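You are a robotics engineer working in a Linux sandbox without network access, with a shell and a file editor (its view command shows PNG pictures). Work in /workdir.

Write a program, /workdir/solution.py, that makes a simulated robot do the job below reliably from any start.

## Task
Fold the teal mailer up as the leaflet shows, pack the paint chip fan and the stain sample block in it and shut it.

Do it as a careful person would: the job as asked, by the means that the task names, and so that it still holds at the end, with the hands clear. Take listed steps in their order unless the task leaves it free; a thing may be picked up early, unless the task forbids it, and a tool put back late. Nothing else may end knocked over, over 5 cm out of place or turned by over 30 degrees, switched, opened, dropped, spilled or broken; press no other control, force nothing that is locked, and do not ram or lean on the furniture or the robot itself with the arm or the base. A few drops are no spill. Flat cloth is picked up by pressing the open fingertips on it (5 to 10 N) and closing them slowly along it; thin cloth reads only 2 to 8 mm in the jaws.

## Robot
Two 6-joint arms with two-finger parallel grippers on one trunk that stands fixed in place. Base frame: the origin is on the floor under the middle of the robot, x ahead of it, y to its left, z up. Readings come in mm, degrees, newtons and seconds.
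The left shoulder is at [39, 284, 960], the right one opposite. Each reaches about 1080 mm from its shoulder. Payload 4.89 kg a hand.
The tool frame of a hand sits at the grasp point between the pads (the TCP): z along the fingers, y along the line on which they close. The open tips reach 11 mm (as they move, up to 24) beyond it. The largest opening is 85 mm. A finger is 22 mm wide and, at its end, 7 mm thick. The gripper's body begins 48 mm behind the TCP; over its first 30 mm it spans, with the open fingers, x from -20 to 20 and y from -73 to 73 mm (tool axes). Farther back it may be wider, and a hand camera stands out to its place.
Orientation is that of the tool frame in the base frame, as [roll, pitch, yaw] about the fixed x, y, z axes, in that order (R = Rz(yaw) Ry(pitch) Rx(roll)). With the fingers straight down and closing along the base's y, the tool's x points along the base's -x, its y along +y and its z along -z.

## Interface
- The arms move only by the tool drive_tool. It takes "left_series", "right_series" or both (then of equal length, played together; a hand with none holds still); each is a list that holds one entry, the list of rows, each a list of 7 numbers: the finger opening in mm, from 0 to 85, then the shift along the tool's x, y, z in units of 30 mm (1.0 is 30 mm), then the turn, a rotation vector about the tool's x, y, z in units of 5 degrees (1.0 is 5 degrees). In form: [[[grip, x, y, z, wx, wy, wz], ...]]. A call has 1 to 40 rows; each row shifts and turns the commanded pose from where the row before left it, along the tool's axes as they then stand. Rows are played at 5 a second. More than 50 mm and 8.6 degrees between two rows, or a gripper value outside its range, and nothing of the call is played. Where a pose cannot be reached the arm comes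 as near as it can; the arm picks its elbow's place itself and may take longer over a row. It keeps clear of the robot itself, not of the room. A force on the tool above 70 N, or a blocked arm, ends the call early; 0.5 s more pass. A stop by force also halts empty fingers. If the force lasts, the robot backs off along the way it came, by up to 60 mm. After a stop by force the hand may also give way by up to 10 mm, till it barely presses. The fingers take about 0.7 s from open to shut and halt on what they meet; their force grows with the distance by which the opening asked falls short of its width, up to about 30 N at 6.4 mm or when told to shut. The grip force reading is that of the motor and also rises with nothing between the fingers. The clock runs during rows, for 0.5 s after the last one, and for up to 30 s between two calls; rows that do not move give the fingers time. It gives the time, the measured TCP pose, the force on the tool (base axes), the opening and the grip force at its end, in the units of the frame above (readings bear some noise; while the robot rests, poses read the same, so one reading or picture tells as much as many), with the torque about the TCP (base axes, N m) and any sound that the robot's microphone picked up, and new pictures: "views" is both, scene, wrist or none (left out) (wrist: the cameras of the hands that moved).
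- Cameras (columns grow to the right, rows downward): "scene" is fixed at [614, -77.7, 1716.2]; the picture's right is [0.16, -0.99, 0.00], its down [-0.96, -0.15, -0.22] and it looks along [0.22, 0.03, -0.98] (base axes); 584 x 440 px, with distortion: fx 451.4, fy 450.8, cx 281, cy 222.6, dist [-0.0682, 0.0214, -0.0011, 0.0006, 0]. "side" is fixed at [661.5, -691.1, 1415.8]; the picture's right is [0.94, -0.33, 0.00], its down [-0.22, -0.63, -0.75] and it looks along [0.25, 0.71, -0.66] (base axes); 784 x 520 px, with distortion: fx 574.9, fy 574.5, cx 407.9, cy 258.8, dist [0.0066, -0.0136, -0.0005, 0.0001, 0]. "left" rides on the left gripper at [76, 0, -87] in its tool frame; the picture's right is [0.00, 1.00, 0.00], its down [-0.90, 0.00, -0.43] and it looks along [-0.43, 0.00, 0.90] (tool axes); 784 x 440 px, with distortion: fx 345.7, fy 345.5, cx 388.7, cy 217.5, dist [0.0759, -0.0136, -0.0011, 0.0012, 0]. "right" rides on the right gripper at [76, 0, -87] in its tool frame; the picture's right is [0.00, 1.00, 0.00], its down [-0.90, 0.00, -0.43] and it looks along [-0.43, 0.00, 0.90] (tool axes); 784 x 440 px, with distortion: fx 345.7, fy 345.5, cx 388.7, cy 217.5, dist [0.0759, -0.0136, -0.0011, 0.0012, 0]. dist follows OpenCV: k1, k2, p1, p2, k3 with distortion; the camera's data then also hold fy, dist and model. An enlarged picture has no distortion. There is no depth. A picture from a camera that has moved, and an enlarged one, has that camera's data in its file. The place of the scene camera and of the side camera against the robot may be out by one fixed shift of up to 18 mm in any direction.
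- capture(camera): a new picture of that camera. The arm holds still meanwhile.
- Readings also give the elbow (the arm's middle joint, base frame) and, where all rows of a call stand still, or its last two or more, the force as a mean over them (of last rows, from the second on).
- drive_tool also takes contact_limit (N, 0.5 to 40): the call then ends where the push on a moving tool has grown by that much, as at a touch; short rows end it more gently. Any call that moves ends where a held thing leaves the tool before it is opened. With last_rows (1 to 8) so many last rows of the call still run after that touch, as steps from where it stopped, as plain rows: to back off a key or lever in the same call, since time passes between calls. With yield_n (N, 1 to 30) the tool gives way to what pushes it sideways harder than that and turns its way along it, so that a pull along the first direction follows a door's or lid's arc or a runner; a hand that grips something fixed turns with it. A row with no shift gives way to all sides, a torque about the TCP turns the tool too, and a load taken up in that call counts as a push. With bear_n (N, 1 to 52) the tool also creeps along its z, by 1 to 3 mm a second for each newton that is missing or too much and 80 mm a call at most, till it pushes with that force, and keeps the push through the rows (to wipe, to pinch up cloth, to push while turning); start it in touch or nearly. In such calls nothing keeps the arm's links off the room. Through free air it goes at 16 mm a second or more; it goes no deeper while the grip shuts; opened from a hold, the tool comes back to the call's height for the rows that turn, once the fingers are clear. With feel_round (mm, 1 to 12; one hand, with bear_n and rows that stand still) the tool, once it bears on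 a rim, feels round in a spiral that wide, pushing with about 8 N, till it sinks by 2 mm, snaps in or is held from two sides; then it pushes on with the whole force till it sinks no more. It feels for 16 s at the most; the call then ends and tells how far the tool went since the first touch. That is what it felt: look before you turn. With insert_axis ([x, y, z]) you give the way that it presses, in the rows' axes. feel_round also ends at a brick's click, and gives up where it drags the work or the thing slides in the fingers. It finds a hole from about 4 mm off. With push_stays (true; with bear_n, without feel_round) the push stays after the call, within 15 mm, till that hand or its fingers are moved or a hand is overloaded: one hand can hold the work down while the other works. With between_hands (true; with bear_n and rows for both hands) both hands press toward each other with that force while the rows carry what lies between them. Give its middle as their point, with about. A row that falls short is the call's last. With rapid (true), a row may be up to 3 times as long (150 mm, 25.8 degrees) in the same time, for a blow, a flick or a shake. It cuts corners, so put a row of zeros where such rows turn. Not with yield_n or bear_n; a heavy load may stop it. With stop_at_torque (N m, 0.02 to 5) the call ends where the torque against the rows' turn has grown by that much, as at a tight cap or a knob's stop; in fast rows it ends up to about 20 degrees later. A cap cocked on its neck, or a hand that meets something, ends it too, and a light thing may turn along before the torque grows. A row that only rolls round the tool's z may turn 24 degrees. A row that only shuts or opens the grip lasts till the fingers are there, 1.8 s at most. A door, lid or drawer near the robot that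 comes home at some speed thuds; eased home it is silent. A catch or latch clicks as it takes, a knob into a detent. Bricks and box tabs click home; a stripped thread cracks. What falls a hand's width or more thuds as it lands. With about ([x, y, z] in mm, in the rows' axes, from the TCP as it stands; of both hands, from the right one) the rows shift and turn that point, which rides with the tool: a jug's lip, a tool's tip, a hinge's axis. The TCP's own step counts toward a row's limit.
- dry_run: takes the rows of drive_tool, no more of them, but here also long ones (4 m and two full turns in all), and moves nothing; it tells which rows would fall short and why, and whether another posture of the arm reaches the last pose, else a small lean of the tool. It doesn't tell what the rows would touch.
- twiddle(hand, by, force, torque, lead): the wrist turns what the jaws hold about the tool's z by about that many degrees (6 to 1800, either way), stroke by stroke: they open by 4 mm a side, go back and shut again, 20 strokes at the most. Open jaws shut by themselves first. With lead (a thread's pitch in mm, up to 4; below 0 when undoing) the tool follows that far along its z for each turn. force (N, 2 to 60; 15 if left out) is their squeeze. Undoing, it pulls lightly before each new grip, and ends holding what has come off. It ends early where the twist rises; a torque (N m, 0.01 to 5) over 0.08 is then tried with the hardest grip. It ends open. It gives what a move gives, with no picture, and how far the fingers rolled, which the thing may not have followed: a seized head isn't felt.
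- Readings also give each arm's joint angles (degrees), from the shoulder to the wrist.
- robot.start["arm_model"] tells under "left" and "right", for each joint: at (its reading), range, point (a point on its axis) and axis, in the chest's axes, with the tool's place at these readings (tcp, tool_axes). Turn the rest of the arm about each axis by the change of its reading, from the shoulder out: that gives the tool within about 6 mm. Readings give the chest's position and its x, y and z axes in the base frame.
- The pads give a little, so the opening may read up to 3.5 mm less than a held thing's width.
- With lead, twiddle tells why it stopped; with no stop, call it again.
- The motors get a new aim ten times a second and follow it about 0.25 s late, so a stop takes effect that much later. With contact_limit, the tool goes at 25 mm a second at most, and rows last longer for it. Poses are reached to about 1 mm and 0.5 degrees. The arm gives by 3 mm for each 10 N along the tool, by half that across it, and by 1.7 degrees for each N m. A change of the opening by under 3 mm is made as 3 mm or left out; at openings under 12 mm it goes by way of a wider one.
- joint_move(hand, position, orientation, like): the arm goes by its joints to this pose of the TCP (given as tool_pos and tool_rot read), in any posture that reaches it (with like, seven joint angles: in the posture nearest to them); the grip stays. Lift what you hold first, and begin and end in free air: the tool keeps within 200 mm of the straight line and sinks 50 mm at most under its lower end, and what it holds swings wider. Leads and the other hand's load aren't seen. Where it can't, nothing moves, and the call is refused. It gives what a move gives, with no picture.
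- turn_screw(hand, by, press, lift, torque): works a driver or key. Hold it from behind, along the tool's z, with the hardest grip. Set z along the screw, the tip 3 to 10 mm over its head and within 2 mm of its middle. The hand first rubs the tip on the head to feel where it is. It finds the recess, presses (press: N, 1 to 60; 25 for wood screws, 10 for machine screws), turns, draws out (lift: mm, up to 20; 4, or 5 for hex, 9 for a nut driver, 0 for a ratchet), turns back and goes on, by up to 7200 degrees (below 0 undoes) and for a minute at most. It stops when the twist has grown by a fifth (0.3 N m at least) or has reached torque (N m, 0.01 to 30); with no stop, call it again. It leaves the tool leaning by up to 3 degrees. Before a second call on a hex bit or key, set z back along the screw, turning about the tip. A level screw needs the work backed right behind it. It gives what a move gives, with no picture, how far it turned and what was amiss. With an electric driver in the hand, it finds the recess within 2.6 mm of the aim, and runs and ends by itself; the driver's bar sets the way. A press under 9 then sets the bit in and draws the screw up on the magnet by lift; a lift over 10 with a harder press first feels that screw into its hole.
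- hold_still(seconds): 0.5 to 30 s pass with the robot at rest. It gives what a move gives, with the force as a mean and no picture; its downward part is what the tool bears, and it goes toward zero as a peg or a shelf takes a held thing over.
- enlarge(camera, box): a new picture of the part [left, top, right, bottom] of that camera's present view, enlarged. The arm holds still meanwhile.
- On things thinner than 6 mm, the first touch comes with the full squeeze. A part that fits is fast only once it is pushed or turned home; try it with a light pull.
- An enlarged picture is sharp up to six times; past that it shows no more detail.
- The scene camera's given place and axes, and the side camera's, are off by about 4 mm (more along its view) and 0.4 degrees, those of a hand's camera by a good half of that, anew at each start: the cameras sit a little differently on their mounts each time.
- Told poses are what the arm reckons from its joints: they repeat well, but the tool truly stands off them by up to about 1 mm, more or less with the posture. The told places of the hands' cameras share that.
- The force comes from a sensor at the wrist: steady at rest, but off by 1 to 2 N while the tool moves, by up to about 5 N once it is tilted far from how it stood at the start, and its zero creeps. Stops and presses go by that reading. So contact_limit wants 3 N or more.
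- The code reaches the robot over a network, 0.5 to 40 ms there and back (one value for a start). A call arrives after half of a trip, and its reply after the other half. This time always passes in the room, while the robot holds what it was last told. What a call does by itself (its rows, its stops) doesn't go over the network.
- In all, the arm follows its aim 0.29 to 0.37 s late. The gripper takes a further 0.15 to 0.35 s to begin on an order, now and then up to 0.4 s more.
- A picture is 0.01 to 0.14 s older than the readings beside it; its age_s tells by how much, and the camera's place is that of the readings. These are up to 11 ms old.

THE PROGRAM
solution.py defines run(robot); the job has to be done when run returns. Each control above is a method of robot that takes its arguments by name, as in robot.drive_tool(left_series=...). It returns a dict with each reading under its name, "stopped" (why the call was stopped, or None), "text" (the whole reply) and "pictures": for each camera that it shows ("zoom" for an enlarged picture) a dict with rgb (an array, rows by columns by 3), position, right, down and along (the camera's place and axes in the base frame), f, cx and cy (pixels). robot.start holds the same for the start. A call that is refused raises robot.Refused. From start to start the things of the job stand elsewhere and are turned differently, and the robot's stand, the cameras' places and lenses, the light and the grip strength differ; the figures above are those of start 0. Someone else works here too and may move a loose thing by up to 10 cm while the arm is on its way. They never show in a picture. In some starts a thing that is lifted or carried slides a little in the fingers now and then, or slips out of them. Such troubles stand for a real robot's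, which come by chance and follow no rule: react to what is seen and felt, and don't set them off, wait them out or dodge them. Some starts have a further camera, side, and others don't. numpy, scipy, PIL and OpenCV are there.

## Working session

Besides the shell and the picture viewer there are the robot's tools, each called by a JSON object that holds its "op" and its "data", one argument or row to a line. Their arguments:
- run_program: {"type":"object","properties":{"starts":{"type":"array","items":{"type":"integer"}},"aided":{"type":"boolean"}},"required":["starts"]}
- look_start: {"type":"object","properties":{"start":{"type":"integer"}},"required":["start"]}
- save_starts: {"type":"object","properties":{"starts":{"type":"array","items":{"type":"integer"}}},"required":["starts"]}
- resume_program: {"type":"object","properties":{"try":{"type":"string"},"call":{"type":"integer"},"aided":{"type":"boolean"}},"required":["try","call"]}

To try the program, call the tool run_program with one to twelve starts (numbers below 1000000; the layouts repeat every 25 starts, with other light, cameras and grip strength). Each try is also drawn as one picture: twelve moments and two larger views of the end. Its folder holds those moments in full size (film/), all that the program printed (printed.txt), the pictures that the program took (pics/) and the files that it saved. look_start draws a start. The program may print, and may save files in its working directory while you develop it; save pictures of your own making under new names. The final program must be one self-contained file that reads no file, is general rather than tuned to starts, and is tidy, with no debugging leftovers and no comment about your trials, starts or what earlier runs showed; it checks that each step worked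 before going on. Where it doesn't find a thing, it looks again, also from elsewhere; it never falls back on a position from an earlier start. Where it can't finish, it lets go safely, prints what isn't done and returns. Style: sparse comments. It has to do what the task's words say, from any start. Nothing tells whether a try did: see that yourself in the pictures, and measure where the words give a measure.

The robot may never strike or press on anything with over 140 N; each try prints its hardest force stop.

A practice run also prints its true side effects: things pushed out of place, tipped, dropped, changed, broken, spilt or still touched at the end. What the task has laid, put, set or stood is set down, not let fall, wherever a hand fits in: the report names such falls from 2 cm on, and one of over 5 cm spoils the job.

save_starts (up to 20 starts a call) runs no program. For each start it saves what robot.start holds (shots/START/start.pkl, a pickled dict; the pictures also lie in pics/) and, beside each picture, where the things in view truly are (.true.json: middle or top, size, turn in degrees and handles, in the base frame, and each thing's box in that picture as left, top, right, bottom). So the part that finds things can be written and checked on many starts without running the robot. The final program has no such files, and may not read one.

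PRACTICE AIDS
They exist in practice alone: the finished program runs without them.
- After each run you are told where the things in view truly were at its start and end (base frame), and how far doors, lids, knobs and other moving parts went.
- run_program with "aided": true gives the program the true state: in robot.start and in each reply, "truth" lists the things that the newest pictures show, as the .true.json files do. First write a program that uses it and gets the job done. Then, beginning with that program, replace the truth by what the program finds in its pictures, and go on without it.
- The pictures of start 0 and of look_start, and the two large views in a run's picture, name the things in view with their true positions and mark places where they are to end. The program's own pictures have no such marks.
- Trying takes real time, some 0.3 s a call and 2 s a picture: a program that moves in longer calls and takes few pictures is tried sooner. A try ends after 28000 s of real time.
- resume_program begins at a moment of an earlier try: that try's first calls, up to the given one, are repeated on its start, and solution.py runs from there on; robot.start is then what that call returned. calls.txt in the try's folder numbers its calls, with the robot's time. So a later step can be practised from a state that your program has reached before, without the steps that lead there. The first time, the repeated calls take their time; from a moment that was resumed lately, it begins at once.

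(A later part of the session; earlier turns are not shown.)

```bash
cd /workdir; sed -n 1,290p dev/job.py
```

```text
# ---------------------------------------------------------------- the job

class Job:
    def __init__(self, robot):
        self.robot, self.arms, self.step = robot, Arms(robot), "find the mailer"
        self.bench = min(pose.p[2] for pose in self.arms.goal.values()) - 250
        self.edge = self.box = self.near = None
        self.angles, self.seen_angles, self.goods, self.locked = {}, {}, {}, set()
        self.mounts, self.views, self.blank_views, self.blank = {}, [], [], None

    # ------------------------------------------------------------ moving about

    def go(self, paths, **options):
        """Move along poses given in the mailer's frame."""
        return self.arms.move({s: [self.box.pose(p) for p in path] for s, path in paths.items()}, **options)

    def grip(self, s, width):
        self.arms.move({s: [self.arms.goal[s]._replace(w=width)] * 3})
        return self.arms.measured(s).w

    def pinch(self, s, least=1.5, most=5.5):
        width = self.grip(s, 0)
        self.log(f"pinch {width:.1f} {self.arms.read(s, 'grasp_force'):.0f}N")
        if not least < width < most:
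            raise Trouble(f"the {HAND[s]} hand missed its hold")

    def aloft(self, s, pose):
        way = to_arm(s, pose.p - pose.R[:, 2] * 260)
        return shifted(pose, Z * max(self.bench + 275 - pose.p[2], 0) + unit(way) * max(np.linalg.norm(way) - 850, 0))

    def fly(self, targets):
        """Up, across and down to poses in the base frame, above all that stands on the bench."""
        paths = {}
        for s, pose in targets.items():
            up, over = self.aloft(s, self.arms.goal[s]), self.aloft(s, pose)
            paths[s] = [between(up, over, share) for share in np.linspace(0, 1, 5)] + [pose] * 4
        self.arms.move(paths, step=48, turn=8.4)
        self.arms.sync(*targets)

    def arrive(self, s, pose):
        self.fly({s: self.box.pose(pose)})

    def park(self, *hands):
        self.fly({s: viewpoint(s, self.box.origin) for s in hands})

    def touch_down(self, s, depth, force=4):
        """Sink until the fingers touch; gives the hand's height there."""
        if not self.arms.move({s: [shifted(self.arms.goal[s], -Z * depth)]}, step=2, contact_limit=force):
            raise Trouble("found nothing under the fingers")
        return self.arms.goal[s].p[2]

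    def hold_down(self, s, pose, force=38):
        self.arrive(s, shifted(pose, Z * 9))
        self.touch_down(s, 17)
        held = self.arms.goal[s]
        self.arms.settle(s, 8, bear_n=force, push_stays=True,
                         insert_axis=[float(x) for x in held.R.T @ unit(0.15 * unit(to_arm(s, held.p)) - Z)])

    def let_up(self, s):
        held = shifted(self.arms.goal[s], Z * 26)
        self.arms.move({s: [held, drawn_back(held, 110)]}, step=20)

    def withdraw(self, s):
        """Set down what is carried, open what is pinched and draw the hand back the way it points."""
        self.arms.sync(s)
        width = self.arms.measured(s).w
        if self.arms.goal[s].w == 0 and width > FAN.width - 4:
            self.arms.move({s: [shifted(self.arms.goal[s], -Z * 90)]}, step=4, contact_limit=4)
        if width > 1.5:
            self.grip(s, min(width + 22, 85))
        elif self.arms.force(s)[2] > 15:
            return self.let_up(s)
        self.arms.move({s: [drawn_back(self.arms.goal[s], 90)]}, step=15)

    def let_go(self):
        for s in sorted(HAND, key=lambda s: self.arms.force(s)[2]):
            if self.arms.goal[s].p[2] < self.bench + 240:
                with suppress(Trouble):
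                    self.withdraw(s)
        if self.box:
            self.park(*HAND)

    def attempt(self, step, action, done, tries=4):
        """Repeat an action, with a new look each time, until its result is seen."""
        self.step, failure = step, "it did not stay as it should"
        for _ in range(tries):
            try:
                action()
            except (Trouble, self.robot.Refused) as error:
                failure = error
                self.log(f"trouble {error}")
                self.let_go()
            self.look()
            if done():
                return
        raise Trouble(failure)

    def folded(self, least, *panels):
        return all(self.angles.get(panel, 0) > least for panel in panels)

    # ------------------------------------------------------------ looking

    def view(self, camera):
        return View(camera, self.robot.capture(camera=camera)["pictures"][camera], self.mounts.get(camera, np.zeros(6)))

    def view_from(self, poses):
        self.fly(poses)
        self.views = [self.view(HAND[s]) for s in poses]
        return self.views

    def find_mailer(self):
        place = find_blank(self.view("scene"))
        for x, y in ((500, 370), (500, 200), (650, 200)):
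            if place is None:
                views = self.view_from({s: overview(x, -s * y, self.bench) for s in HAND}) + [self.view("scene")]
                place = next(filter(None, map(find_blank, views)), None)
        if place is None:
            raise Trouble("it is nowhere to be seen")
        return place

    def calibrate(self, height, doubt):
        """The flat blank, seen from several sides, tells how the hands' cameras sit on their mounts."""
        start = Place([*self.blank.origin[:2], height], self.blank.yaw)
        self.blank, _, self.mounts = fit(self.blank_views, start, {}, bend=0, lift=doubt, calibrate=True)
        self.bench = self.blank.origin[2]
        for view in self.blank_views:
            view.mount = self.mounts[view.camera]

    def survey(self):
        for _ in range(3):
            place = self.find_mailer()
            self.bench = place.origin[2]
            sides = self.view_from({s: viewpoint(s, place.origin, 30, 220) for s in HAND})
            place = next(filter(None, map(find_blank, sides)), place)
            self.blank = fit(sides, place, {}, bend=0, lift=30)[0]
            self.bench = self.blank.origin[2]
            self.edge = find_edge(sides, self.bench)
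            if self.edge is None:
                continue
            self.blank_views = sides + self.view_from({s: overview(self.edge, -s * 260, self.bench) for s in HAND})
            self.calibrate(self.bench, 30)
            if max(view.misfit(self.blank, {}) for view in self.blank_views) < 0.03:
                self.box, self.edge = self.blank, find_edge(sides, self.bench) or self.edge
                return
        raise Trouble("it could not be measured")

    def measure_mailer(self, views):
        """Its place and folds, starting from how it should be and from how it last was."""
        starts = [(self.box, self.angles), (self.box, self.seen_angles)]
        for widely in (False, True):
            if widely and not self.folded(20, "back"):
                starts = [(place, {}) for place in map(find_blank, views) if place] + starts
            for place, angles in starts:
                place = Place([*place.origin[:2], self.bench], place.yaw)
                place, angles, _ = fit(views, *(search(views, place, angles) if widely else (place, angles)))
                misfit = max(view.misfit(place, angles) for view in views)
                self.log(f"misfit {misfit:.3f}") if misfit > 0.01 else None
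                if misfit < 0.03:
                    return place, angles
        return None

    def look(self):
        for aside in (0, -60, 60):
            target = self.box.origin + X * aside
            views = self.view_from({s: viewpoint(s, target) for s in HAND})
            for view in views:
                view.ignore_beyond(max(self.edge + 370, target[0] + 280), self.bench)
            found = self.measure_mailer(views)
            if found:
                self.box, self.seen_angles = found
                self.angles = dict(self.seen_angles)
                if np.linalg.norm(self.box.origin - target) < 110:
                    return
        raise Trouble("the mailer could not be made out")

    def locate(self, good):
        """Find a thing on the bench, from further places if need be."""
        for x, y, enough in ((0, 260, 0.38), (-20, 380, 0.34), (110, 300, 0.3), (-70, 200, 0.3), (130, 380, 0.28), (0, 260, 0.22)):
            views = self.view_from({s: overview(self.edge + x, -s * y, self.bench) for s in HAND})
            score, place = find_good(views, good, (self.edge + 5, self.edge + 450), (-680, 680), self.bench)
            self.log(f"locate {good.name} {score:.2f}", good, place)
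            if score > enough:
                self.goods[good] = place
                return place
        raise Trouble(f"the {good.name} is nowhere to be seen")

    def look_closely(self, s, good):
        """Measure a thing anew from the hand above it; tells whether it is to be seen."""
        place = self.goods[good]
        score, found = find_good([self.view(HAND[s])], good, *(place.origin[:2, None] + [-110, 110]), self.bench)
        self.log(f"closely {good.name} {score:.2f}", good, found)
        if score < (0.22 if np.linalg.norm(found.origin - place.origin) < 15 else 0.4):
            return False
        self.goods[good] = Place(found.origin, found.yaw + 180 * round((place.yaw - found.yaw) / 180))
        return True

    def in_tray(self, good, floor):
        score, place = find_good(self.views, good, *(self.box.origin[:2, None] + [-32, 32]), self.bench + floor)
        self.log(f"in tray {good.name} {score:.2f} {self.box.local(place.origin)}", good, place)
        return score > 0.3 or self.locate(good).near(self.box, 45, 181)

    # ------------------------------------------------------------ making room

    def sideways(self):
        return Place([self.edge + 50, 0, self.bench], 180 * round(self.box.yaw / 180))

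    def lid_away(self):
        return Place([self.edge + 16, 0, self.bench], -90)

    def way_sideways(self):
        pulled = Place([min(self.box.origin[0], self.edge + 130), *self.box.origin[1:]], self.box.yaw)
        return self.box.way_to(pulled, 4) + pulled.way_to(self.sideways())

    def room(self, good, place):
        """How far a thing in this place stays from all that the blank will sweep over."""
        blank = np.vstack([points for points, _ in RIMS.values()])
        tray = blank[blank[:, 1] < 114]
        swept = np.vstack([p.point(blank) for p in self.way_sideways()]
                          + [p.point(tray) for p in self.sideways().way_to(self.lid_away())])
        beyond = np.abs(place.local(swept)[:, :2]) - [good.length / 2, good.width / 2]
        return np.linalg.norm(np.maximum(beyond, 0), axis=1).min()

    def make_room(self, good):
        s, grasp = self.pick(good, 4)
        place = self.goods[good]
        wide = max(370, abs(place.origin[1]))
        spots = [Place([self.edge + x, -s * y, self.bench], 180) for x in range(130, 291, 40) for y in range(330, 471, 20)]
        spot = max(spots, key=lambda p: min(self.room(good, p), 45) - np.linalg.norm(p.origin - place.origin) / 100
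                   - max(abs(p.origin[1]) - wide, 0) / 3)
        route = [shifted(p.pose(grasp), Z * 14) for p in place.way_to(spot, 4)]
        self.arms.move({s: route + route[-1:] * 2}, step=20, turn=6, laden=True)
        self.arms.move({s: [shifted(spot.pose(grasp), -Z * 3)]}, step=3, contact_limit=4)
        self.grip(s, good.width + 16)
        self.goods[good] = spot

    def hover(self, good):
        """Bring a hand low over a thing, following it if it is moved meanwhile; gives that hand."""
        for _ in range(6):
            place = self.goods[good] = Place(self.goods[good].origin, (self.goods[good].yaw - 90) % 180 + 90)
            s = place.hand
            self.fly({s: drawn_back(place.pose(on_good(s, good, place, 4)), 125, 85), -s: viewpoint(-s, self.box.origin)})
            if not self.look_closely(s, good):
                self.locate(good)
            elif place.near(self.goods[good], 20, 12):
                place = self.goods[good]
                self.arms.move({s: [drawn_back(place.pose(on_good(s, good, place, 4)), 30, 85)] * 3}, step=25)
                if self.look_closely(s, good) and place.near(self.goods[good], 8, 6):
                    return s
        raise Trouble(f"the {good.name} could not be made out from close by")

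    def pick(self, good, height):
        """Take a thing by its long sides; gives the hand, and the grasp in the thing's own frame."""
        s = self.hover(good)
        place = self.goods[good]
        grasp = on_good(s, good, place, height)
        ready = place.pose(grasp)._replace(w=good.width + 22)
        self.arms.move({s: [drawn_back(ready, 28)] * 2})
        if self.arms.move({s: [ready]}, step=5, contact_limit=6):
            raise Trouble(f"the fingers landed on something beside the {good.name}")
        self.pinch(s, good.width - 4, good.width + 3)
        return s, grasp._replace(w=0)

    def lay_sideways(self):
        """Cage the blank between two fingertips and slide it until one side overhangs the bench's edge."""
        places = self.way_sideways()
        first, last = places[0], places[-1]
        m = self.near = -1 if last.R[0, 0] > 0 else 1
        way = 1 if first.turn_to(last) >= 0 else -1
        camera = -Y * np.sign(places[10].R[0, 1] or 1)

        def finger(s, place, gap, height):
            corner = np.array([-m * way * s, m * s])
            R = aim(reaching(s, place.point([*(corner * [146, 62]), 0])) @ place.R, camera)
            return shifted(place.pose(in_corner(corner, R, gap)), Z * height)

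        self.fly({s: finger(s, first, 10, 9) for s in HAND})
        if max(self.view(camera).misfit(first, {}) for camera in HAND.values()) > 0.05:
            raise Trouble("the blank is not where it was seen")
        floor = {s: self.touch_down(s, 18) - finger(s, first, 10, 0).p[2]
                 for s in HAND if self.arms.goal[s].p[0] > self.edge + 18}
        self.calibrate(first.origin[2] + np.mean(list(floor.values())), 0.3)
        level = {s: floor.get(s, min(floor.values())) - 2 for s in HAND}
        self.log(f"floor {np.array(list(floor.values())) + first.origin[2] - 721.8}")
        self.arms.move({s: [finger(s, first, 10, level[s]), finger(s, first, 1.2, level[s])] for s in HAND}, step=4)
        self.arms.move({s: [finger(s, place, 1.2, level[s]) for place in places] for s in HAND}, step=8, turn=3)
        self.arms.move({s: [finger(s, last, 8, level[s]), finger(s, last, 8, 12), finger(s, last, 8, 120)] for s in HAND})
        self.box = last
```

```bash
cd /workdir; sed -n 291,545p dev/job.py; cat dev/aided.py; cat dev/mk.sh; cat dev/odd.sh
```

```text
    # ------------------------------------------------------------ the tray

    def fold_back(self):
        m = self.near
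        self.hold_down(-m, on_base(0, -12, 0, -40))
        self.arrive(m, shifted(on_wing(m, 0, 0, 62, 60), [m * 62, 25, 70]))
        self.go({m: [shifted(on_wing(m, 0, 0, 48, 60), [m * 46, 18, 4]), on_wing(m, *BACK_FOLD[0], 60)]}, step=20)
        self.pinch(m)
        self.go({m: [on_wing(m, *angles, 0) for angles in BACK_FOLD]}, step=10, turn=6)
        self.log("back")
        self.go({m: [on_wing(m, *angles, 0) for angles in BACK_EASE]}, step=10, turn=6)
        self.grip(m, 36)
        self.go({m: [on_wing(m, *BACK_EASE[-1], 36, (158, 172), 55)]}, step=15)
        self.let_up(-m)
        self.angles.update(back=62, lid=-20)

    def fold_front(self):
        m = self.near
        self.hold_down(m, on_base(0, 18, 0, 4))
        self.arrive(-m, drawn_back(under_front(m, -8, 3), 45))
        self.go({-m: [under_front(m, fold) for fold in span(-8, 134, 6)]}, step=10, turn=6)
        self.log("front")
        self.go({-m: [under_front(m, fold) for fold in span(125, 60, 12)] + [drawn_back(under_front(m, 55), 50)]}, step=14)
        self.park(-m)
        self.let_up(m)
        self.angles.update(front=64)

    def turn_lid_away(self):
        s, m = -self.near, self.near
        grasp = on_front(m * 30, 78, X * m, 50)
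        self.arrive(s, drawn_back(grasp, 45))
        self.go({s: [grasp]}, step=15)
        self.pinch(s)
        upright = on_front(m * 30, 88, X * m, 0)
        self.arms.move({s: [place.pose(upright) for place in self.box.way_to(self.lid_away())]}, step=15, turn=6, laden=True)
        self.box = self.lid_away()
        self.grip(s, 36)

    def fold_ear(self, wall, s, fold, most):
        start = at_ear(wall, s, fold, -12, 14)
        self.arrive(s, drawn_back(start, 65))
        self.go({s: [start]}, step=25)
        self.go({s: [at_ear(wall, s, np.interp(bend, [-12, 20], [fold, 90]), bend) for bend in span(-12, most, 10)]}, step=9)
        self.log(f"{wall} ear")
        self.go({s: [at_ear(wall, s, 90, bend) for bend in span(most - 15, 55, 20)]
                 + [drawn_back(at_ear(wall, s, 90, 55), 70)]}, step=14)
        self.angles[wall + "_ear", s] = most / 2

    def crease_side(self, s):
        """Turn both ears in and raise the outer wall once, so that it no longer lies flat."""
        self.hold_down(-s, on_base(-s * 10, 8, -s * 3, -4))
        walls_held = self.folded(70, ("outer", -s))
        for wall in ("front", "back"):
            if not self.folded(45, (wall + "_ear", s)):
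                self.fold_ear(wall, s, *((85, 172) if walls_held else (75, 140)))
        self.arrive(s, drawn_back(under_side(s, -6, 3), 50))
        self.go({s: [under_side(s, fold) for fold in span(-6, 92, 6)]}, step=9, turn=5)
        self.log("outer")
        self.go({s: [under_side(s, fold) for fold in span(80, 32, 12)] + [drawn_back(under_side(s, 28), 60)]}, step=15)
        self.park(s)
        self.let_up(-s)
        self.angles["outer", s] = 41

    def take_side(self, s):
        self.arrive(s, across_side(s, 72, 108, 80))
        self.go({s: [across_side(s, 72, 108, 27)]}, step=15)
        self.pinch(s, 7, 12)

    def roll_side(self, s):
        """Roll the side wall over the ears while the other hand keeps the tray and its back wall in place."""
        first, holder = round_corner(s, *ROLL[0]), {}
        if self.folded(70, ("outer", -s)):
            self.take_side(-s)
        else:
            entry = on_back_end(-s, self.angles["back"], 45)
            self.arrive(-s, drawn_back(entry, 90))
            self.go({-s: [entry]}, step=15)
            self.pinch(-s)
            holder = {-s: [on_back_end(-s, 90, 0)]}
        approach = [shifted(first, [s * x, -38, z]) for x, z in ((135, -38), (95, -34), (42, -12), (2, -6))]
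        self.arrive(s, approach[0])
        self.go({s: approach[1:]}, step=10)
        self.log("approached") if self.verbose else None
        self.go({s: [first], **holder}, step=5, turn=4)
        self.log("first") if self.verbose else None
        for stage in ROLL[1:]:
            self.go({s: [round_corner(s, *stage)]}, step=6, turn=5)
            self.log(f"stage w{self.arms.measured(s).w:.0f}/{self.arms.goal[s].w:.0f} {self.arms.measured(-s).w:.1f} {self.arms.read(-s, 'grasp_force'):.0f}N") if self.verbose else None
        self.log("rolled")
        self.angles.update({**side_angles(s, 270), ("front_ear", s): 90, ("back_ear", s): 90, "front": 86, "back": 88})
        self.lock_side(s)
        self.grip(-s, 32)
        self.arms.move({-s: [drawn_back(self.arms.goal[-s], 80)]}, step=20)

    def lock_side(self, s):
        """Squeeze the double wall at its front corner and press on its top until the tab clicks into the base."""
        self.arms.sounds = ""
        for aside in (2, 2, 2, 5, 5, -1, -1, 3, 3, 3):
            self.go({s: [squeezing(s, aside)] * 4}, step=4)
            jammed = self.arms.measured(s).w > 22 + aside
            self.log(f"squeezed {self.arms.measured(s).w} {self.arms.read(s, 'grasp_force'):.0f}N")
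            self.go({s: [squeezing(s, aside, rock) for rock in ((2.5, 2.5, -1) if jammed else (-1.5,))]}, turn=2)
            self.go({s: [squeezing(s, aside, width=40)] * 3}, step=6)
            if "click" in self.arms.sounds:
                break
        clear, above = shifted(squeezing(s, 1, width=40), [s * 3, -4, 0]), tips_at([s * 89, 2, 73], aim(Z))
        self.go({s: [clear, shifted(clear, Z * 70), shifted(above, Z * 17)] + [above] * 3}, step=20)
        for _ in range(2):
            self.go({s: [shifted(above, -Z * 20)]}, step=2, contact_limit=18)
            self.log("pressed")
            self.go({s: [above]}, step=5)
        if "click" in self.arms.sounds:
            self.locked.add(s)
        self.park(s)

    def relock_side(self, s):
        self.take_side(-s)
        wide = squeezing(s, 1, width=52)
        self.arrive(s, shifted(wide, [s * 4, -5, 60]))
        self.go({s: [shifted(wide, [s * 4, -5, 0])]}, step=15)
        self.lock_side(s)
        self.grip(-s, 32)

    # ------------------------------------------------------------ packing and shutting

    def packing_place(self):
        return Place([np.clip(700, self.edge + 48, self.edge + 100), 0, self.bench], -90)

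    def slide_tray(self):
        self.take_side(-1)
        grasp = across_side(-1, 85.3, 94.8, 27)._replace(w=0)
        self.arms.move({-1: [self.packing_place().pose(grasp)]}, step=12, turn=4, laden=True)
        self.box = self.packing_place()
        self.grip(-1, 32)

    def pack(self, good, floor):
        """Carry a thing in over the side wall, clear of the lid, and set it on what lies at that height."""
        s, grasp = self.pick(good, 2.5)
        start = self.goods[good]
        yaw = self.box.yaw + 180 * round((start.yaw - self.box.yaw) / 180)

        def held(x, z):
            return Place(self.box.point([s * x, 0, z]), yaw).pose(grasp)

        route = [shifted(start.pose(grasp), Z * 25), held(240, 25), held(175, 78)] + [held(0, 78)] * 3
        self.arms.move({s: route}, step=20, turn=6, laden=True)
        self.arms.sync(s)
        lowest = max(floor - 3, 17)
        self.arms.move({s: [held(0, lowest + 16)] * 3}, step=12, laden=True)
        self.arms.move({s: [held(0, lowest)]}, step=2, contact_limit=4)
        self.log("placed")
        self.grip(s, good.width + 5)
        self.arms.move({s: [held(0, 78)._replace(w=good.width + 5)]}, step=12)

    def take_tuck(self, s):
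        """Pinch the tuck flap from above and stand the lid upright."""
        upright = on_tuck(s, -s * 20, 0, 0, 70)
        slope = np.radians(self.angles["back"] + self.angles["lid"] - 90)
        grasp = tips_at([-s * 20, 51.4 - 135 * np.sin(slope), 64 + 129 * np.cos(slope)], aim(lean(0, -12), X * s), 76)
        self.arrive(s, shifted(grasp, Z * 45))
        self.go({s: [grasp, upright]}, step=15)
        self.pinch(s)
        self.angles["lid"] = -4

    def fold_wing(self, s):
        self.take_tuck(-s)
        start = at_wing(s, -12, 14)
        self.arrive(s, drawn_back(start, 65))
        self.go({s: [start]}, step=25)
        self.go({s: [at_wing(s, bend) for bend in span(-12, 172, 10)]}, step=9)
        self.log("wing")
        self.go({s: [at_wing(s, bend) for bend in span(157, 60, 20)] + [drawn_back(at_wing(s, 60), 70)]}, step=14)
        self.park(s)
        self.grip(-s, 50)
        self.angles["wing", s] = 88

    def fold_tuck(self):
        self.hold_down(-1, on_wall_top(-1), 22)
        self.take_tuck(1)
        self.go({1: [on_tuck(1, -20, -50 * share, 115 * share, 0) for share in span(0, 1, 0.08)]}, step=10, turn=6)
        self.log("tuck")
        self.go({1: [on_tuck(1, -20, lid, 65 - lid, 0) for lid in span(-50, 5, 8)]}, step=10, turn=6)
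        self.grip(1, 36)
        self.go({1: [drawn_back(on_tuck(1, -20, 5, 60, 36), 70)]}, step=20)
        self.park(1)
        self.let_up(-1)
        self.angles["tuck"] = 58

    def lower_lid(self):
        """Tip the lid forward, so that the wings go in between the side walls."""
        self.hold_down(-1, on_wall_top(-1), 22)
        start = behind_lid(1, self.angles["lid"] - 8, 10)
        self.arrive(1, drawn_back(start, 90))
        self.go({1: [start]}, step=25)
        self.go({1: [behind_lid(1, lid) for lid in span(self.angles["lid"], 67, 6)]}, step=9)
        self.log("lid")
        self.go({1: [behind_lid(1, lid) for lid in span(60, 20, 10)] + [drawn_back(behind_lid(1, 20), 60)]}, step=15)
        self.park(1)
        self.let_up(-1)
        self.angles["lid"] = 32

    def shut_lid(self):
        """Bend the tuck flap under between the jaws, lead it in behind the front wall and press the lid home."""
        self.hold_down(-1, on_wall_top(-1), 22)
        lid = min(self.angles["lid"], 46)
        self.arrive(1, drawn_back(over_ridge(1, lid, 57), 45))
        self.go({1: [over_ridge(1, *angles) for angles in ((lid, 57), (46, 64), (46, 80), (47, 100), (48, 116))]}, step=6, turn=4)
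        self.log("ridge")
        self.go({1: [over_ridge(1, 58, 116), over_ridge(1, 67, 110)]}, step=5, turn=4)
        self.log("entered")
        self.go({1: [on_lid(1, 67, 70, -20)] + [on_lid(1, lid, 70, -10) for lid in span(70, 82, 4)]
                 + [on_lid(1, 82, 70, 8)] * 3}, step=5, turn=5)
        self.angles.update(lid=90, tuck=90)
        self.touch_down(1, 30, 8)
        self.log(f"pressed at {self.box.local(self.arms.goal[1].p)[2] - on_lid(1, 82, 70, 8).p[2]:.1f}")
        self.park(1)
        self.let_up(-1)

    def do(self):
        self.survey()
        for good in (FAN, BLOCK):
            if self.room(good, self.locate(good)) < 22:
                self.attempt(f"move the {good.name} aside", lambda: self.make_room(good),
                             lambda: self.room(good, self.locate(good)) > 12)
        self.attempt("slide the blank to the edge", self.lay_sideways, lambda: self.box.near(self.sideways(), 8, 3))
        self.attempt("fold the back wall", self.fold_back, lambda: self.folded(45, "back"))
        self.attempt("fold the front wall", self.fold_front, lambda: self.folded(45, "front"))
        self.attempt("turn the mailer", self.turn_lid_away, lambda: self.box.near(self.lid_away(), 9, 4))
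        for s, side in HAND.items():
            self.attempt(f"turn the {side} ears in", lambda: self.crease_side(s),
                         lambda: self.folded(45, ("front_ear", s), ("back_ear", s)) and self.folded(25, ("outer", s)))
            self.attempt(f"roll the {side} wall", lambda: self.roll_side(s),
                         lambda: self.folded(75, ("outer", s), ("inner", s)))
        for s, side in HAND.items():
            if s not in self.locked:
                self.attempt(f"lock the {side} wall", lambda: self.relock_side(s), lambda: s in self.locked)
        self.attempt("slide the tray onto the bench", self.slide_tray, lambda: self.box.near(self.packing_place(), 15, 6))
        for good, floor in ((FAN, CARD), (BLOCK, CARD + GOOD_HEIGHT)):
            self.attempt(f"pack the {good.name}", lambda: self.pack(good, floor), lambda: self.in_tray(good, floor))
        for s, side in HAND.items():
            self.attempt(f"fold the {side} wing", lambda: self.fold_wing(s), lambda: self.folded(78, ("wing", s)))
        self.attempt("fold the tuck flap", self.fold_tuck, lambda: self.folded(42, "tuck"))
        self.attempt("lower the lid", self.lower_lid, lambda: self.folded(20, "lid"))
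        self.attempt("shut the lid", self.shut_lid, lambda: self.folded(84, "lid"))


def run(robot):
    job = Job(robot)
    try:
        job.do()
        print("Done: the mailer is folded, packed and shut.")
    except (Trouble, robot.Refused) as error:
        print(f"Not done: could not {job.step} ({error}); the steps after that are left undone.")
        with suppress(Trouble, robot.Refused):
            job.let_go()


import pickle
np.set_printoptions(suppress=True,precision=1,linewidth=200)
SH={'front wall':'F','back wall':'B','lid':'L','tuck flap':'T','left lid wing':'lW','right lid wing':'rW','left front ear':'lFE','right front ear':'rFE','left back ear':'lBE','right back ear':'rBE','left outer wall':'lO','right outer wall':'rO','left wall top':'lT','right wall top':'rT','left inner wall':'lI','right inner wall':'rI'}
KEY={'F':'front','B':'back','L':'lid','T':'tuck',**{a+k:(n,s) for a,s in(('l',-1),('r',1)) for k,n in dict(W='wing',FE='front_ear',BE='back_ear',O='outer',T='top',I='inner').items()}}
def say(t): open('log.txt','a').write(t+'\n')
class Spy:
    def __init__(s,robot): s.r=robot; s.start=robot.start; s.Refused=robot.Refused; s.n=0; s.T={}; s.ALL={}; s.take(robot.start); s.clock=0
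    def take(s,r):
        s.last=r
        if r.get('truth'):
            s.T={t['name']:t for t in r['truth']}
            for n in('teal mailer',FAN.name,BLOCK.name):
                if n in s.T and n in s.ALL and (m:=np.linalg.norm(np.subtract(s.T[n]['centre'],s.ALL[n]['centre'])))>12 and n!='teal mailer': say(f'  ({s.n}) {n} went {m:.0f} to z{s.T[n]["centre"][2]-731:.0f}')
            s.ALL.update(s.T)
        s.clock=r.get('clock',getattr(s,'clock',0))
    def __getattr__(s,k):
        f=getattr(s.r,k)
        def g(**kw):
            r=f(**kw); s.n+=1; s.take(r)
            for l in r['text'].split('\n'):
                if l.startswith('heard'): say('  '+l)
                if 'out of reach' in l: say(f'  [{s.n}] SHORT '+l[:5]+l[l.find(':'):][:130])
            if r.get('stopped') and 'as much as' not in r['stopped']: say(f'  [{s.n}] '+r['stopped'][:70])
            return r
        return g
def true_box(T,bench=721.8):
    m=T['teal mailer']; yaw=m['yaw']; est=[(np.degrees(np.arctan2(t['axis'][1],t['axis'][0]))-yaw+45)%90-45 for n in('left outer wall','right outer wall','front wall','back wall') if (t:=T.get('teal mailer '+n))]
    return Place([*m['centre'][:2],bench],yaw+(np.mean(est) if est else 0))
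def true_angles(T): return {KEY[SH[n[12:]]]:t['now'] for n,t in T.items() if 'now' in t}
def short(A): return ' '.join(f'{n}={A[k]:.0f}' for n,k in KEY.items() if k in A and abs(A[k])>(9 if n[-1]=='W' else 3.5) and abs(A[k]-90)>(5.5 if n[1:] in('T','I') else 2.5))
class Dev(Job):
    verbose=False; count=0; skip=None; stop=None; limit=3
    def log(s,tag="",good=None,place=None):
        o=f'[{s.robot.n} t{s.robot.clock:.0f}] {tag}'; T=s.robot.ALL
        if good:
            if good.name in T:
                t=Place([*T[good.name]['centre'][:2],s.bench],T[good.name]['yaw']); o+=f' err {t.local(place.origin)[:2].round()} {(t.turn_to(place)+90)%180-90:.0f}'
            return say(o)
        for h in HAND:
            f=s.arms.force(h)@s.box.R
            if s.arms.measured(h).p[2]<s.bench+230 and np.linalg.norm(f)>5: o+=f'|{HAND[h][0]}{f.round().astype(int)}'
        T=s.robot.T
        if 'teal mailer' in T:
            b=true_box(T); o+=f'|{s.box.local(b.origin)[:2].round().astype(int)} {s.box.turn_to(b):.0f} '+short(true_angles(T))
        say(o)
    def view(s,c):
        v=super().view(c); s.count+=1
        pickle.dump(dict(step=s.step,camera=c,pic=s.robot.last['pictures'][c],mount=v.mount,bench=s.bench,T=s.robot.T,angles=dict(s.angles),box=None if s.box is None else(s.box.origin,s.box.yaw),edge=s.edge),open(f'view_{s.count:02d}.pkl','wb'))
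        return v
    def survey(s):
        if not s.skip: super().survey(); s.log(f'survey bench {s.bench-721.8:.1f} edge {s.edge:.1f}')
    def calibrate(s,*a):
        super().calibrate(*a); T=s.robot.ALL
        say(f'  cal z {s.bench-721.8:.1f} '+(f"err {true_box(T).local(s.blank.origin)[:2]} " if 'teal mailer' in T else '')+f'{s.mounts}')
    def look(s):
        prior=s.box; super().look(); T=s.robot.ALL; ta=true_angles(s.robot.T)
        pickle.dump({k:getattr(s,k) for k in('bench','edge','near','angles','seen_angles','locked','mounts')}|dict(box=(s.box.origin,s.box.yaw),goods={g.name:(p.origin,p.yaw) for g,p in s.goods.items()}),open(f'state_{s.robot.n:03d}.pkl','wb'))
        s.log(f'== {s.step} (off {prior.local(s.box.origin)[:2].round().astype(int)} {prior.turn_to(s.box):.0f}; '+(' '.join(f'{n}~{s.angles[k]:.0f}/{ta[k]:.0f}' for n,k in KEY.items() if k in ta and abs(s.angles[k]-ta[k])>7) if ta else short(s.angles))+')')
    def attempt(s,step,action,done,**kw):
        if s.skip and not step.startswith(s.skip): return
        if s.stop and step.startswith(s.stop): raise Trouble('stop')
        s.skip=None; super().attempt(step,action,done,s.limit)
    def locate(s,g):
        return s.goods[g] if s.skip and not s.skip.startswith('move') else super().locate(g)
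def resume(j,run,call,skip):
    d=pickle.load(open(f'/workdir/runs/{run}/state_{call:03d}.pkl','rb')) if isinstance(run,str) else run
    d['box']=Place(*d['box']); d['goods']={g:Place(*d['goods'][g.name]) for g in(FAN,BLOCK) if g.name in d['goods']}; j.__dict__.update(d); j.skip=skip; j.robot.n=call
def run(robot):
    j=Dev(Spy(robot))
    try: script(j); print('DONE')
    except Trouble as e: print('TROUBLE',j.step,str(e)[:200]); say(f'TROUBLE {j.step} {e}')
#!/bin/bash
# usage: mk.sh 'script body'
cd /workdir; cat dev/core.py dev/poses.py dev/eyes.py dev/job.py dev/aided.py > solution.py
printf 'def script(j):\n' >> solution.py; echo "$1" | sed 's/^/    /' >> solution.py; python3 -m py_compile solution.py
#!/bin/bash
# what was unusual in runs: troubles, stops, repeated steps, squeezes, low scores
for r in "$@"; do f=/workdir/runs/$r/log.txt
echo "## $r sq:$(grep -E 'squeezed|heard|== roll|== lock' $f | sed -E 's/.*squeezed ([0-9]+).* ([0-9]+N).*/\1/; s/.*heard: (.).*/\1/; s/.*==.*/|/' | tr '\n' ' ') $(grep -m1 -oE '[0-9]+N' $f) min-close $(grep closely $f | grep -oE ' 0\.[0-9]+' | sort | head -1) tray $(grep 'in tray' $f | grep -oE ' 0\.[0-9][0-9] ' | tr -d '\n')"
grep -E "rouble|TROUBLE|misfit|^  \[" $f | grep -v "left the tool" | cut -c1-130
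grep -E "ridge|entered|pressed at" $f | sed -E 's/\[[0-9]+ t[0-9]+\] //; s/\|l\[[^]]*\]//' | tr '\n' ' '; echo "err $(grep '== ' $f | grep -oE '\)\|\[[^]]*\]' | tr -d ')|[]' | awk '{a=$1<0?-$1:$1;b=$2<0?-$2:$2; if(a>A)A=a; if(b>B)B=b} END{print A,B}') $(grep '== ' $f | grep -oE '[A-Za-z]+~[-0-9/]+' | grep -v 'E~8' | tr '\n' ' ')"
grep -oE "== [a-z ]+" $f | uniq -d
done
```

```bash
cd /workdir; for r in $(ls runs | grep -E '^05[0-9]_'); do [ -f runs/$r/log.txt ] && echo "$r $(grep -E 'ridge|entered|pressed at' runs/$r/log.txt | sed -E 's/\[[0-9]+ t[0-9]+\] //; s/\|l\[[^]]*\]//' | tr '\n' ' ')"; done | cut -c1-220; ls runs/059_start24
```

```text
050_start15 ridge|[-1  0] -0 L=56 T=112 entered|r[ 4 -3  1]|[-1  0] -0 L=67 T=107 
050_start23 ridge|r[ 1 -5  4]|[-1 -2] 0 L=56 T=114 entered|[-1 -2] 0 L=66 T=109 
050_start7 ridge|r[-1 -4  4]|[ 0 -1] -0 L=56 T=114 entered|[ 0 -1] -0 L=65 T=110 
051_start0 ridge|[0 1] -0 L=53 T=110 entered|[0 1] -0 L=65 T=107 
051_start1 ridge|r[ 1 -5  4]|[-1 -1] -0 L=56 T=114 entered|r[ 2 -2  5]|[-1 -1] 0 L=66 T=108 
051_start2 ridge|r[ 1 -5  4]|[-1  0] 0 L=56 T=113 entered|[-1  0] 1 L=66 T=109 
051_start4 ridge|[ 0 -1] -0 L=55 T=112 entered|[ 0 -1] -0 L=70 T=106 
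051_start6 ridge|r[-1 -4  4]|[ 0 -1] -0 L=55 T=113 entered|[ 0 -1] -0 L=72 T=106 
051_start8 ridge|r[ 0 -3  4]|[ 0 -1] -0 L=55 T=112 entered|[-1  0] -0 L=65 T=109 
052_start15 
053_start15 
054_start15 
055_start15 
056_start15 
057_start10 ridge|r[ 3 -6  4]|[-1  1] 0 L=54 T=111 entered|r[ 2 -4  4]|[-1  1] 0 L=65 T=107 ridge|[-1  0] 0  entered|[-1  0] 0  ridge|[-1  0] 0  entered|[-1  0] 0  
057_start11 ridge|r[-1 -5  5]|[ 0 -1] -0 L=56 T=113 entered|r[-3 -2  5]|[ 0 -1] -0 L=65 T=109 
057_start12 
057_start13 ridge|r[ 1 -5  4]|[1 0] 0 L=54 T=112 entered|[1 0] 0 L=65 T=108 
057_start16 ridge|r[ 1 -4  5]|[-1 -2] 0 L=55 T=113 entered|[-1 -1] 0 L=71 T=105 
057_start17 ridge|[-1 -2] -0 L=56 T=112 entered|[-1 -2] -0 L=66 T=110 
058_start12 ridge|r[ 2 -4  4]|[ 0 -1] -0 L=54 T=114 entered|[ 0 -1] -0 L=67 T=109 pressed at -12.6|[ 0 -1] -0  
058_start18 
058_start19 ridge|[0 0] 0 L=52 T=110 entered|[0 0] 0 L=64 T=107 pressed at -15.8|[0 0] 0  
058_start20 
059_start18 ridge|r[-1 -4  4]|[0 2] -0 L=52 T=109 entered|[0 2] -0 L=65 T=105 pressed at -13.7|[0 2] -0  
059_start20 ridge|r[ 1 -5  4]|[-1  0] -0 L=53 T=114 entered|[-1  0] -0 L=64 T=108 pressed at -13.8|[-1 -1] -0  
059_start21 ridge|[0 1] -0 L=53 T=110 entered|[0 1] -0 L=68 T=104 pressed at -14.2|[0 1] -0  
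059_start24 ridge|[0 1] -0 L=53 T=110 entered|r[-2 -3  4]|[0 2] -0 L=65 T=106 pressed at -15.4|[0 2] -0  
calls.txt
film
film.png
log.txt
pics
printed.txt
solution.py
state_025.pkl
state_039.pkl
state_050.pkl
state_058.pkl
state_077.pkl
state_114.pkl
state_133.pkl
state_160.pkl
state_168.pkl
state_183.pkl
state_198.pkl
state_210.pkl
state_222.pkl
state_237.pkl
state_249.pkl
state_262.pkl
view_01.pkl
view_02.pkl
view_03.pkl
view_04.pkl
view_05.pkl
view_06.pkl
view_07.pkl
view_08.pkl
view_09.pkl
view_10.pkl
view_11.pkl
view_12.pkl
view_13.pkl
view_14.pkl
view_15.pkl
view_16.pkl
view_17.pkl
view_18.pkl
view_19.pkl
view_20.pkl
view_21.pkl
view_22.pkl
view_23.pkl
view_24.pkl
view_25.pkl
view_26.pkl
view_27.pkl
view_28.pkl
view_29.pkl
view_30.pkl
view_31.pkl
view_32.pkl
view_33.pkl
view_34.pkl
view_35.pkl
view_36.pkl
view_37.pkl
view_38.pkl
view_39.pkl
view_40.pkl
view_41.pkl
view_42.pkl
view_43.pkl
view_44.pkl
view_45.pkl
view_46.pkl
view_47.pkl
```

```bash
cd /workdir; cat runs/059_start24/log.txt | cut -c1-170
```

```text
  cal z 2.4 err [ 0.4 -0.8] {'left': array([-1.5,  0.4,  0.2, -0.1,  0. , -0.3]), 'right': array([-1.6,  3. , -1.2, -0. , -0. , -0.3])}
[7 t11] survey bench 2.4 edge 568.1|[0 1] -0 
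[10 t14] locate paint chip fan 0.54 err [-4. -3.] 0
[13 t16] locate stain sample block 0.70 err [0. 1.] 0
  cal z 0.8 err [ 0.4 -0.1] {'left': array([-2.3,  0.9,  1.8, -0. ,  0.1, -0.2]), 'right': array([-0.6,  3.7,  0.2,  0. , -0.1, -0.4])}
[18 t25] floor [ 0.4 -0.3]|[0 1] -0 
[25 t46] == slide the blank to the edge (off [-1  0] 1; )|[-1  0] -0 
[31 t68] pinch 3.2 21N|l[ 3  2 37]|[-2 -1] 0 rW=29
[32 t75] back|r[-1 -1 13]|l[ 2  1 36]|[-2 -1] -0 B=142 L=-46 lBE=-13 rBE=-13
[39 t92] == fold the back wall (off [ 0 -1] 0; )|[-1  0] -1 B=66 L=-21
[44 t112] front|r[ 3  0 40]|[-1  0] 0 F=131 B=65 L=-21
[50 t124] == fold the front wall (off [1 1] 0; )|[-1 -1] -0 F=65 B=65 L=-21
[53 t133] pinch 2.7 21N|[-1 -1] 1 F=77 B=63 L=-21
[58 t146] == turn the mailer (off [0 4] 1; )|[-1  0] 0 
[64 t168] front ear|l[-2 -3 39]|[-1  1] 0 F=67 B=62 L=-20 rFE=126
[68 t180] back ear|l[-2 -3 39]|[-1  1] 0 F=64 B=69 L=-20 rFE=66 rBE=127
[71 t195] outer|l[-1 -1 38]|[-1  2] 1 F=59 B=58 L=-20
[77 t213] == turn the right ears in (off [-1  1] 1; )|[0 0] -0 rFE=66 rBE=64 rO=40
[80 t221] pinch 2.7 22N|[0 0] -0 F=59 B=58 L=-20 rBE=64
  [90] stopped in row 2 (right hand): the held thing left the tool; the comma
[91 t245] rolled|[3 2] 1 rT=99 rI=52
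[92 t247] squeezed 26.7 26N|r[-13   5   0]|l[10 -3  2]|[6 0] 1 rT=96 rI=66
[95 t254] squeezed 18.4 24N|r[-6  3  0]|l[ 5 -3  1]|[5 1] 1 rT=75 rI=97
[98 t259] squeezed 17.3 26N|[3 2] 1 F=85 rT=69 rI=110
  heard: click
[101 t263] squeezed 17.6 26N|[3 2] 1 F=86 rT=80 rI=100
[105 t272] pressed|[2 1] 0 
[107 t276] pressed|[2 1] 0 
[114 t289] == roll the right wall (off [1 0] 0; )|[0 1] 0 
[120 t312] front ear|r[-1 -2 38]|[1 2] 0 L=-20 lFE=169
[124 t325] back ear|r[-1 -2 38]|[1 2] 0 lFE=86 lBE=170
[127 t340] outer|r[ 0 -1 38]|[1 2] -0 
[133 t358] == turn the left ears in (off [1 0] -1; )|[1 1] 0 lFE=86 lBE=87 lO=40
[136 t367] pinch 9.7 26N|[1 1] 0 L=-20 lFE=86 lBE=87
[146 t389] rolled|[1 2] -0 lT=99 lI=53
[147 t391] squeezed 34.3 23N|r[-10  -1  -1]|l[11  1  1]|[-3 -1] 1 lT=96 lI=66
  heard: click
[151 t403] pressed|[1 1] -0 
[153 t406] pressed|[1 1] -0 
[160 t422] == roll the left wall (off [0 0] -0; )|[0 1] 0 
[163 t431] pinch 9.7 26N|[0 1] 0 L=-20
[168 t440] == slide the tray onto the bench (off [-2  0] 0; )|[0 2] -0 
[170 t446] closely paint chip fan 0.59 err [-1. -2.] 0
[172 t448] closely paint chip fan 0.62 err [-1. -2.] 0
[175 t454] pinch 42.1 26N|[0 2] -0 
  (176) paint chip fan went 359 to z78
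  (177) paint chip fan went 44 to z34
  (178) paint chip fan went 17 to z17
[178 t465] placed|[0 2] -0 
  (179) paint chip fan went 14 to z3
[183 t476] == pack the paint chip fan (off [0 4] 0; )|[0 1] 0 
[183 t476] in tray paint chip fan 0.57 [-1.  -4.   2.7] err [-0. -2.] -1
[185 t483] closely stain sample block 0.73 err [2. 0.] 0
[187 t485] closely stain sample block 0.72 err [3. 1.] 0
[190 t491] pinch 50.0 25N|[0 1] 0 
  (191) stain sample block went 396 to z77
  (192) stain sample block went 44 to z33
  (193) stain sample block went 12 to z21
[193 t502] placed|[-1  1] -0 
[198 t513] == pack the stain sample block (off [0 4] -0; )|[-1  1] -0 
[198 t513] in tray stain sample block 0.68 [ 3.  -3.  20.7] err [0. 1.] 0
[201 t525] pinch 2.7 21N|[0 0] 0 L=-6
[204 t535] wing|[-1 -2] 0 L=-8 T=4 rW=172
[210 t551] == fold the right wing (off [ 0 -2] 0; )|[0 1] -0 
[213 t563] pinch 2.7 21N|[1 0] -0 L=-5
[216 t572] wing|[ 1 -3] -0 L=-7 T=4 lW=172
[222 t588] == fold the left wing (off [ 0 -4] 0; )|[0 1] -0 
[228 t612] pinch 2.7 21N|l[ 1 -1 21]|[0 1] -0 
[229 t616] tuck|r[0 1 7]|l[ 0 -1 23]|[0 2] -0 B=87 L=-44 T=112
[237 t640] == fold the tuck flap (off [0 0] -0; )|[-1  1] -0 T=57
[243 t662] lid|l[ 0 -2 23]|[ 0 -1] -1 L=64 T=57
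[249 t679] == lower the lid (off [ 1 -1] -1; )|[0 1] -0 T=57
[254 t702] ridge|l[ 0  0 21]|[0 1] -0 L=53 T=110
[255 t704] entered|r[-2 -3  4]|l[ 0  0 21]|[0 2] -0 L=65 T=106
[257 t711] pressed at -15.4|l[ 0  0 21]|[0 2] -0 
[262 t728] == shut the lid (off [0 0] -0; )|[-1  2] -0 
```

```bash
cd /workdir; cp dev/job.py dev/job_c8.py; cp dev/poses.py dev/poses_c8.py
sed -i 's/(47, 100), (48, 116))/(47, 100), (48, 118))/; s/over_ridge(1, 58, 116), over_ridge(1, 67, 110)/over_ridge(1, 58, 118), over_ridge(1, 67, 111)/' dev/job.py
grep -n "118" dev/job.py
dev/mk.sh "j.limit=4; j.do()"
```

```text
497:        self.go({1: [over_ridge(1, *angles) for angles in ((lid, 57), (46, 64), (46, 80), (47, 100), (48, 118))]}, step=6, turn=4)
499:        self.go({1: [over_ridge(1, 58, 118), over_ridge(1, 67, 111)]}, step=5, turn=4)
```

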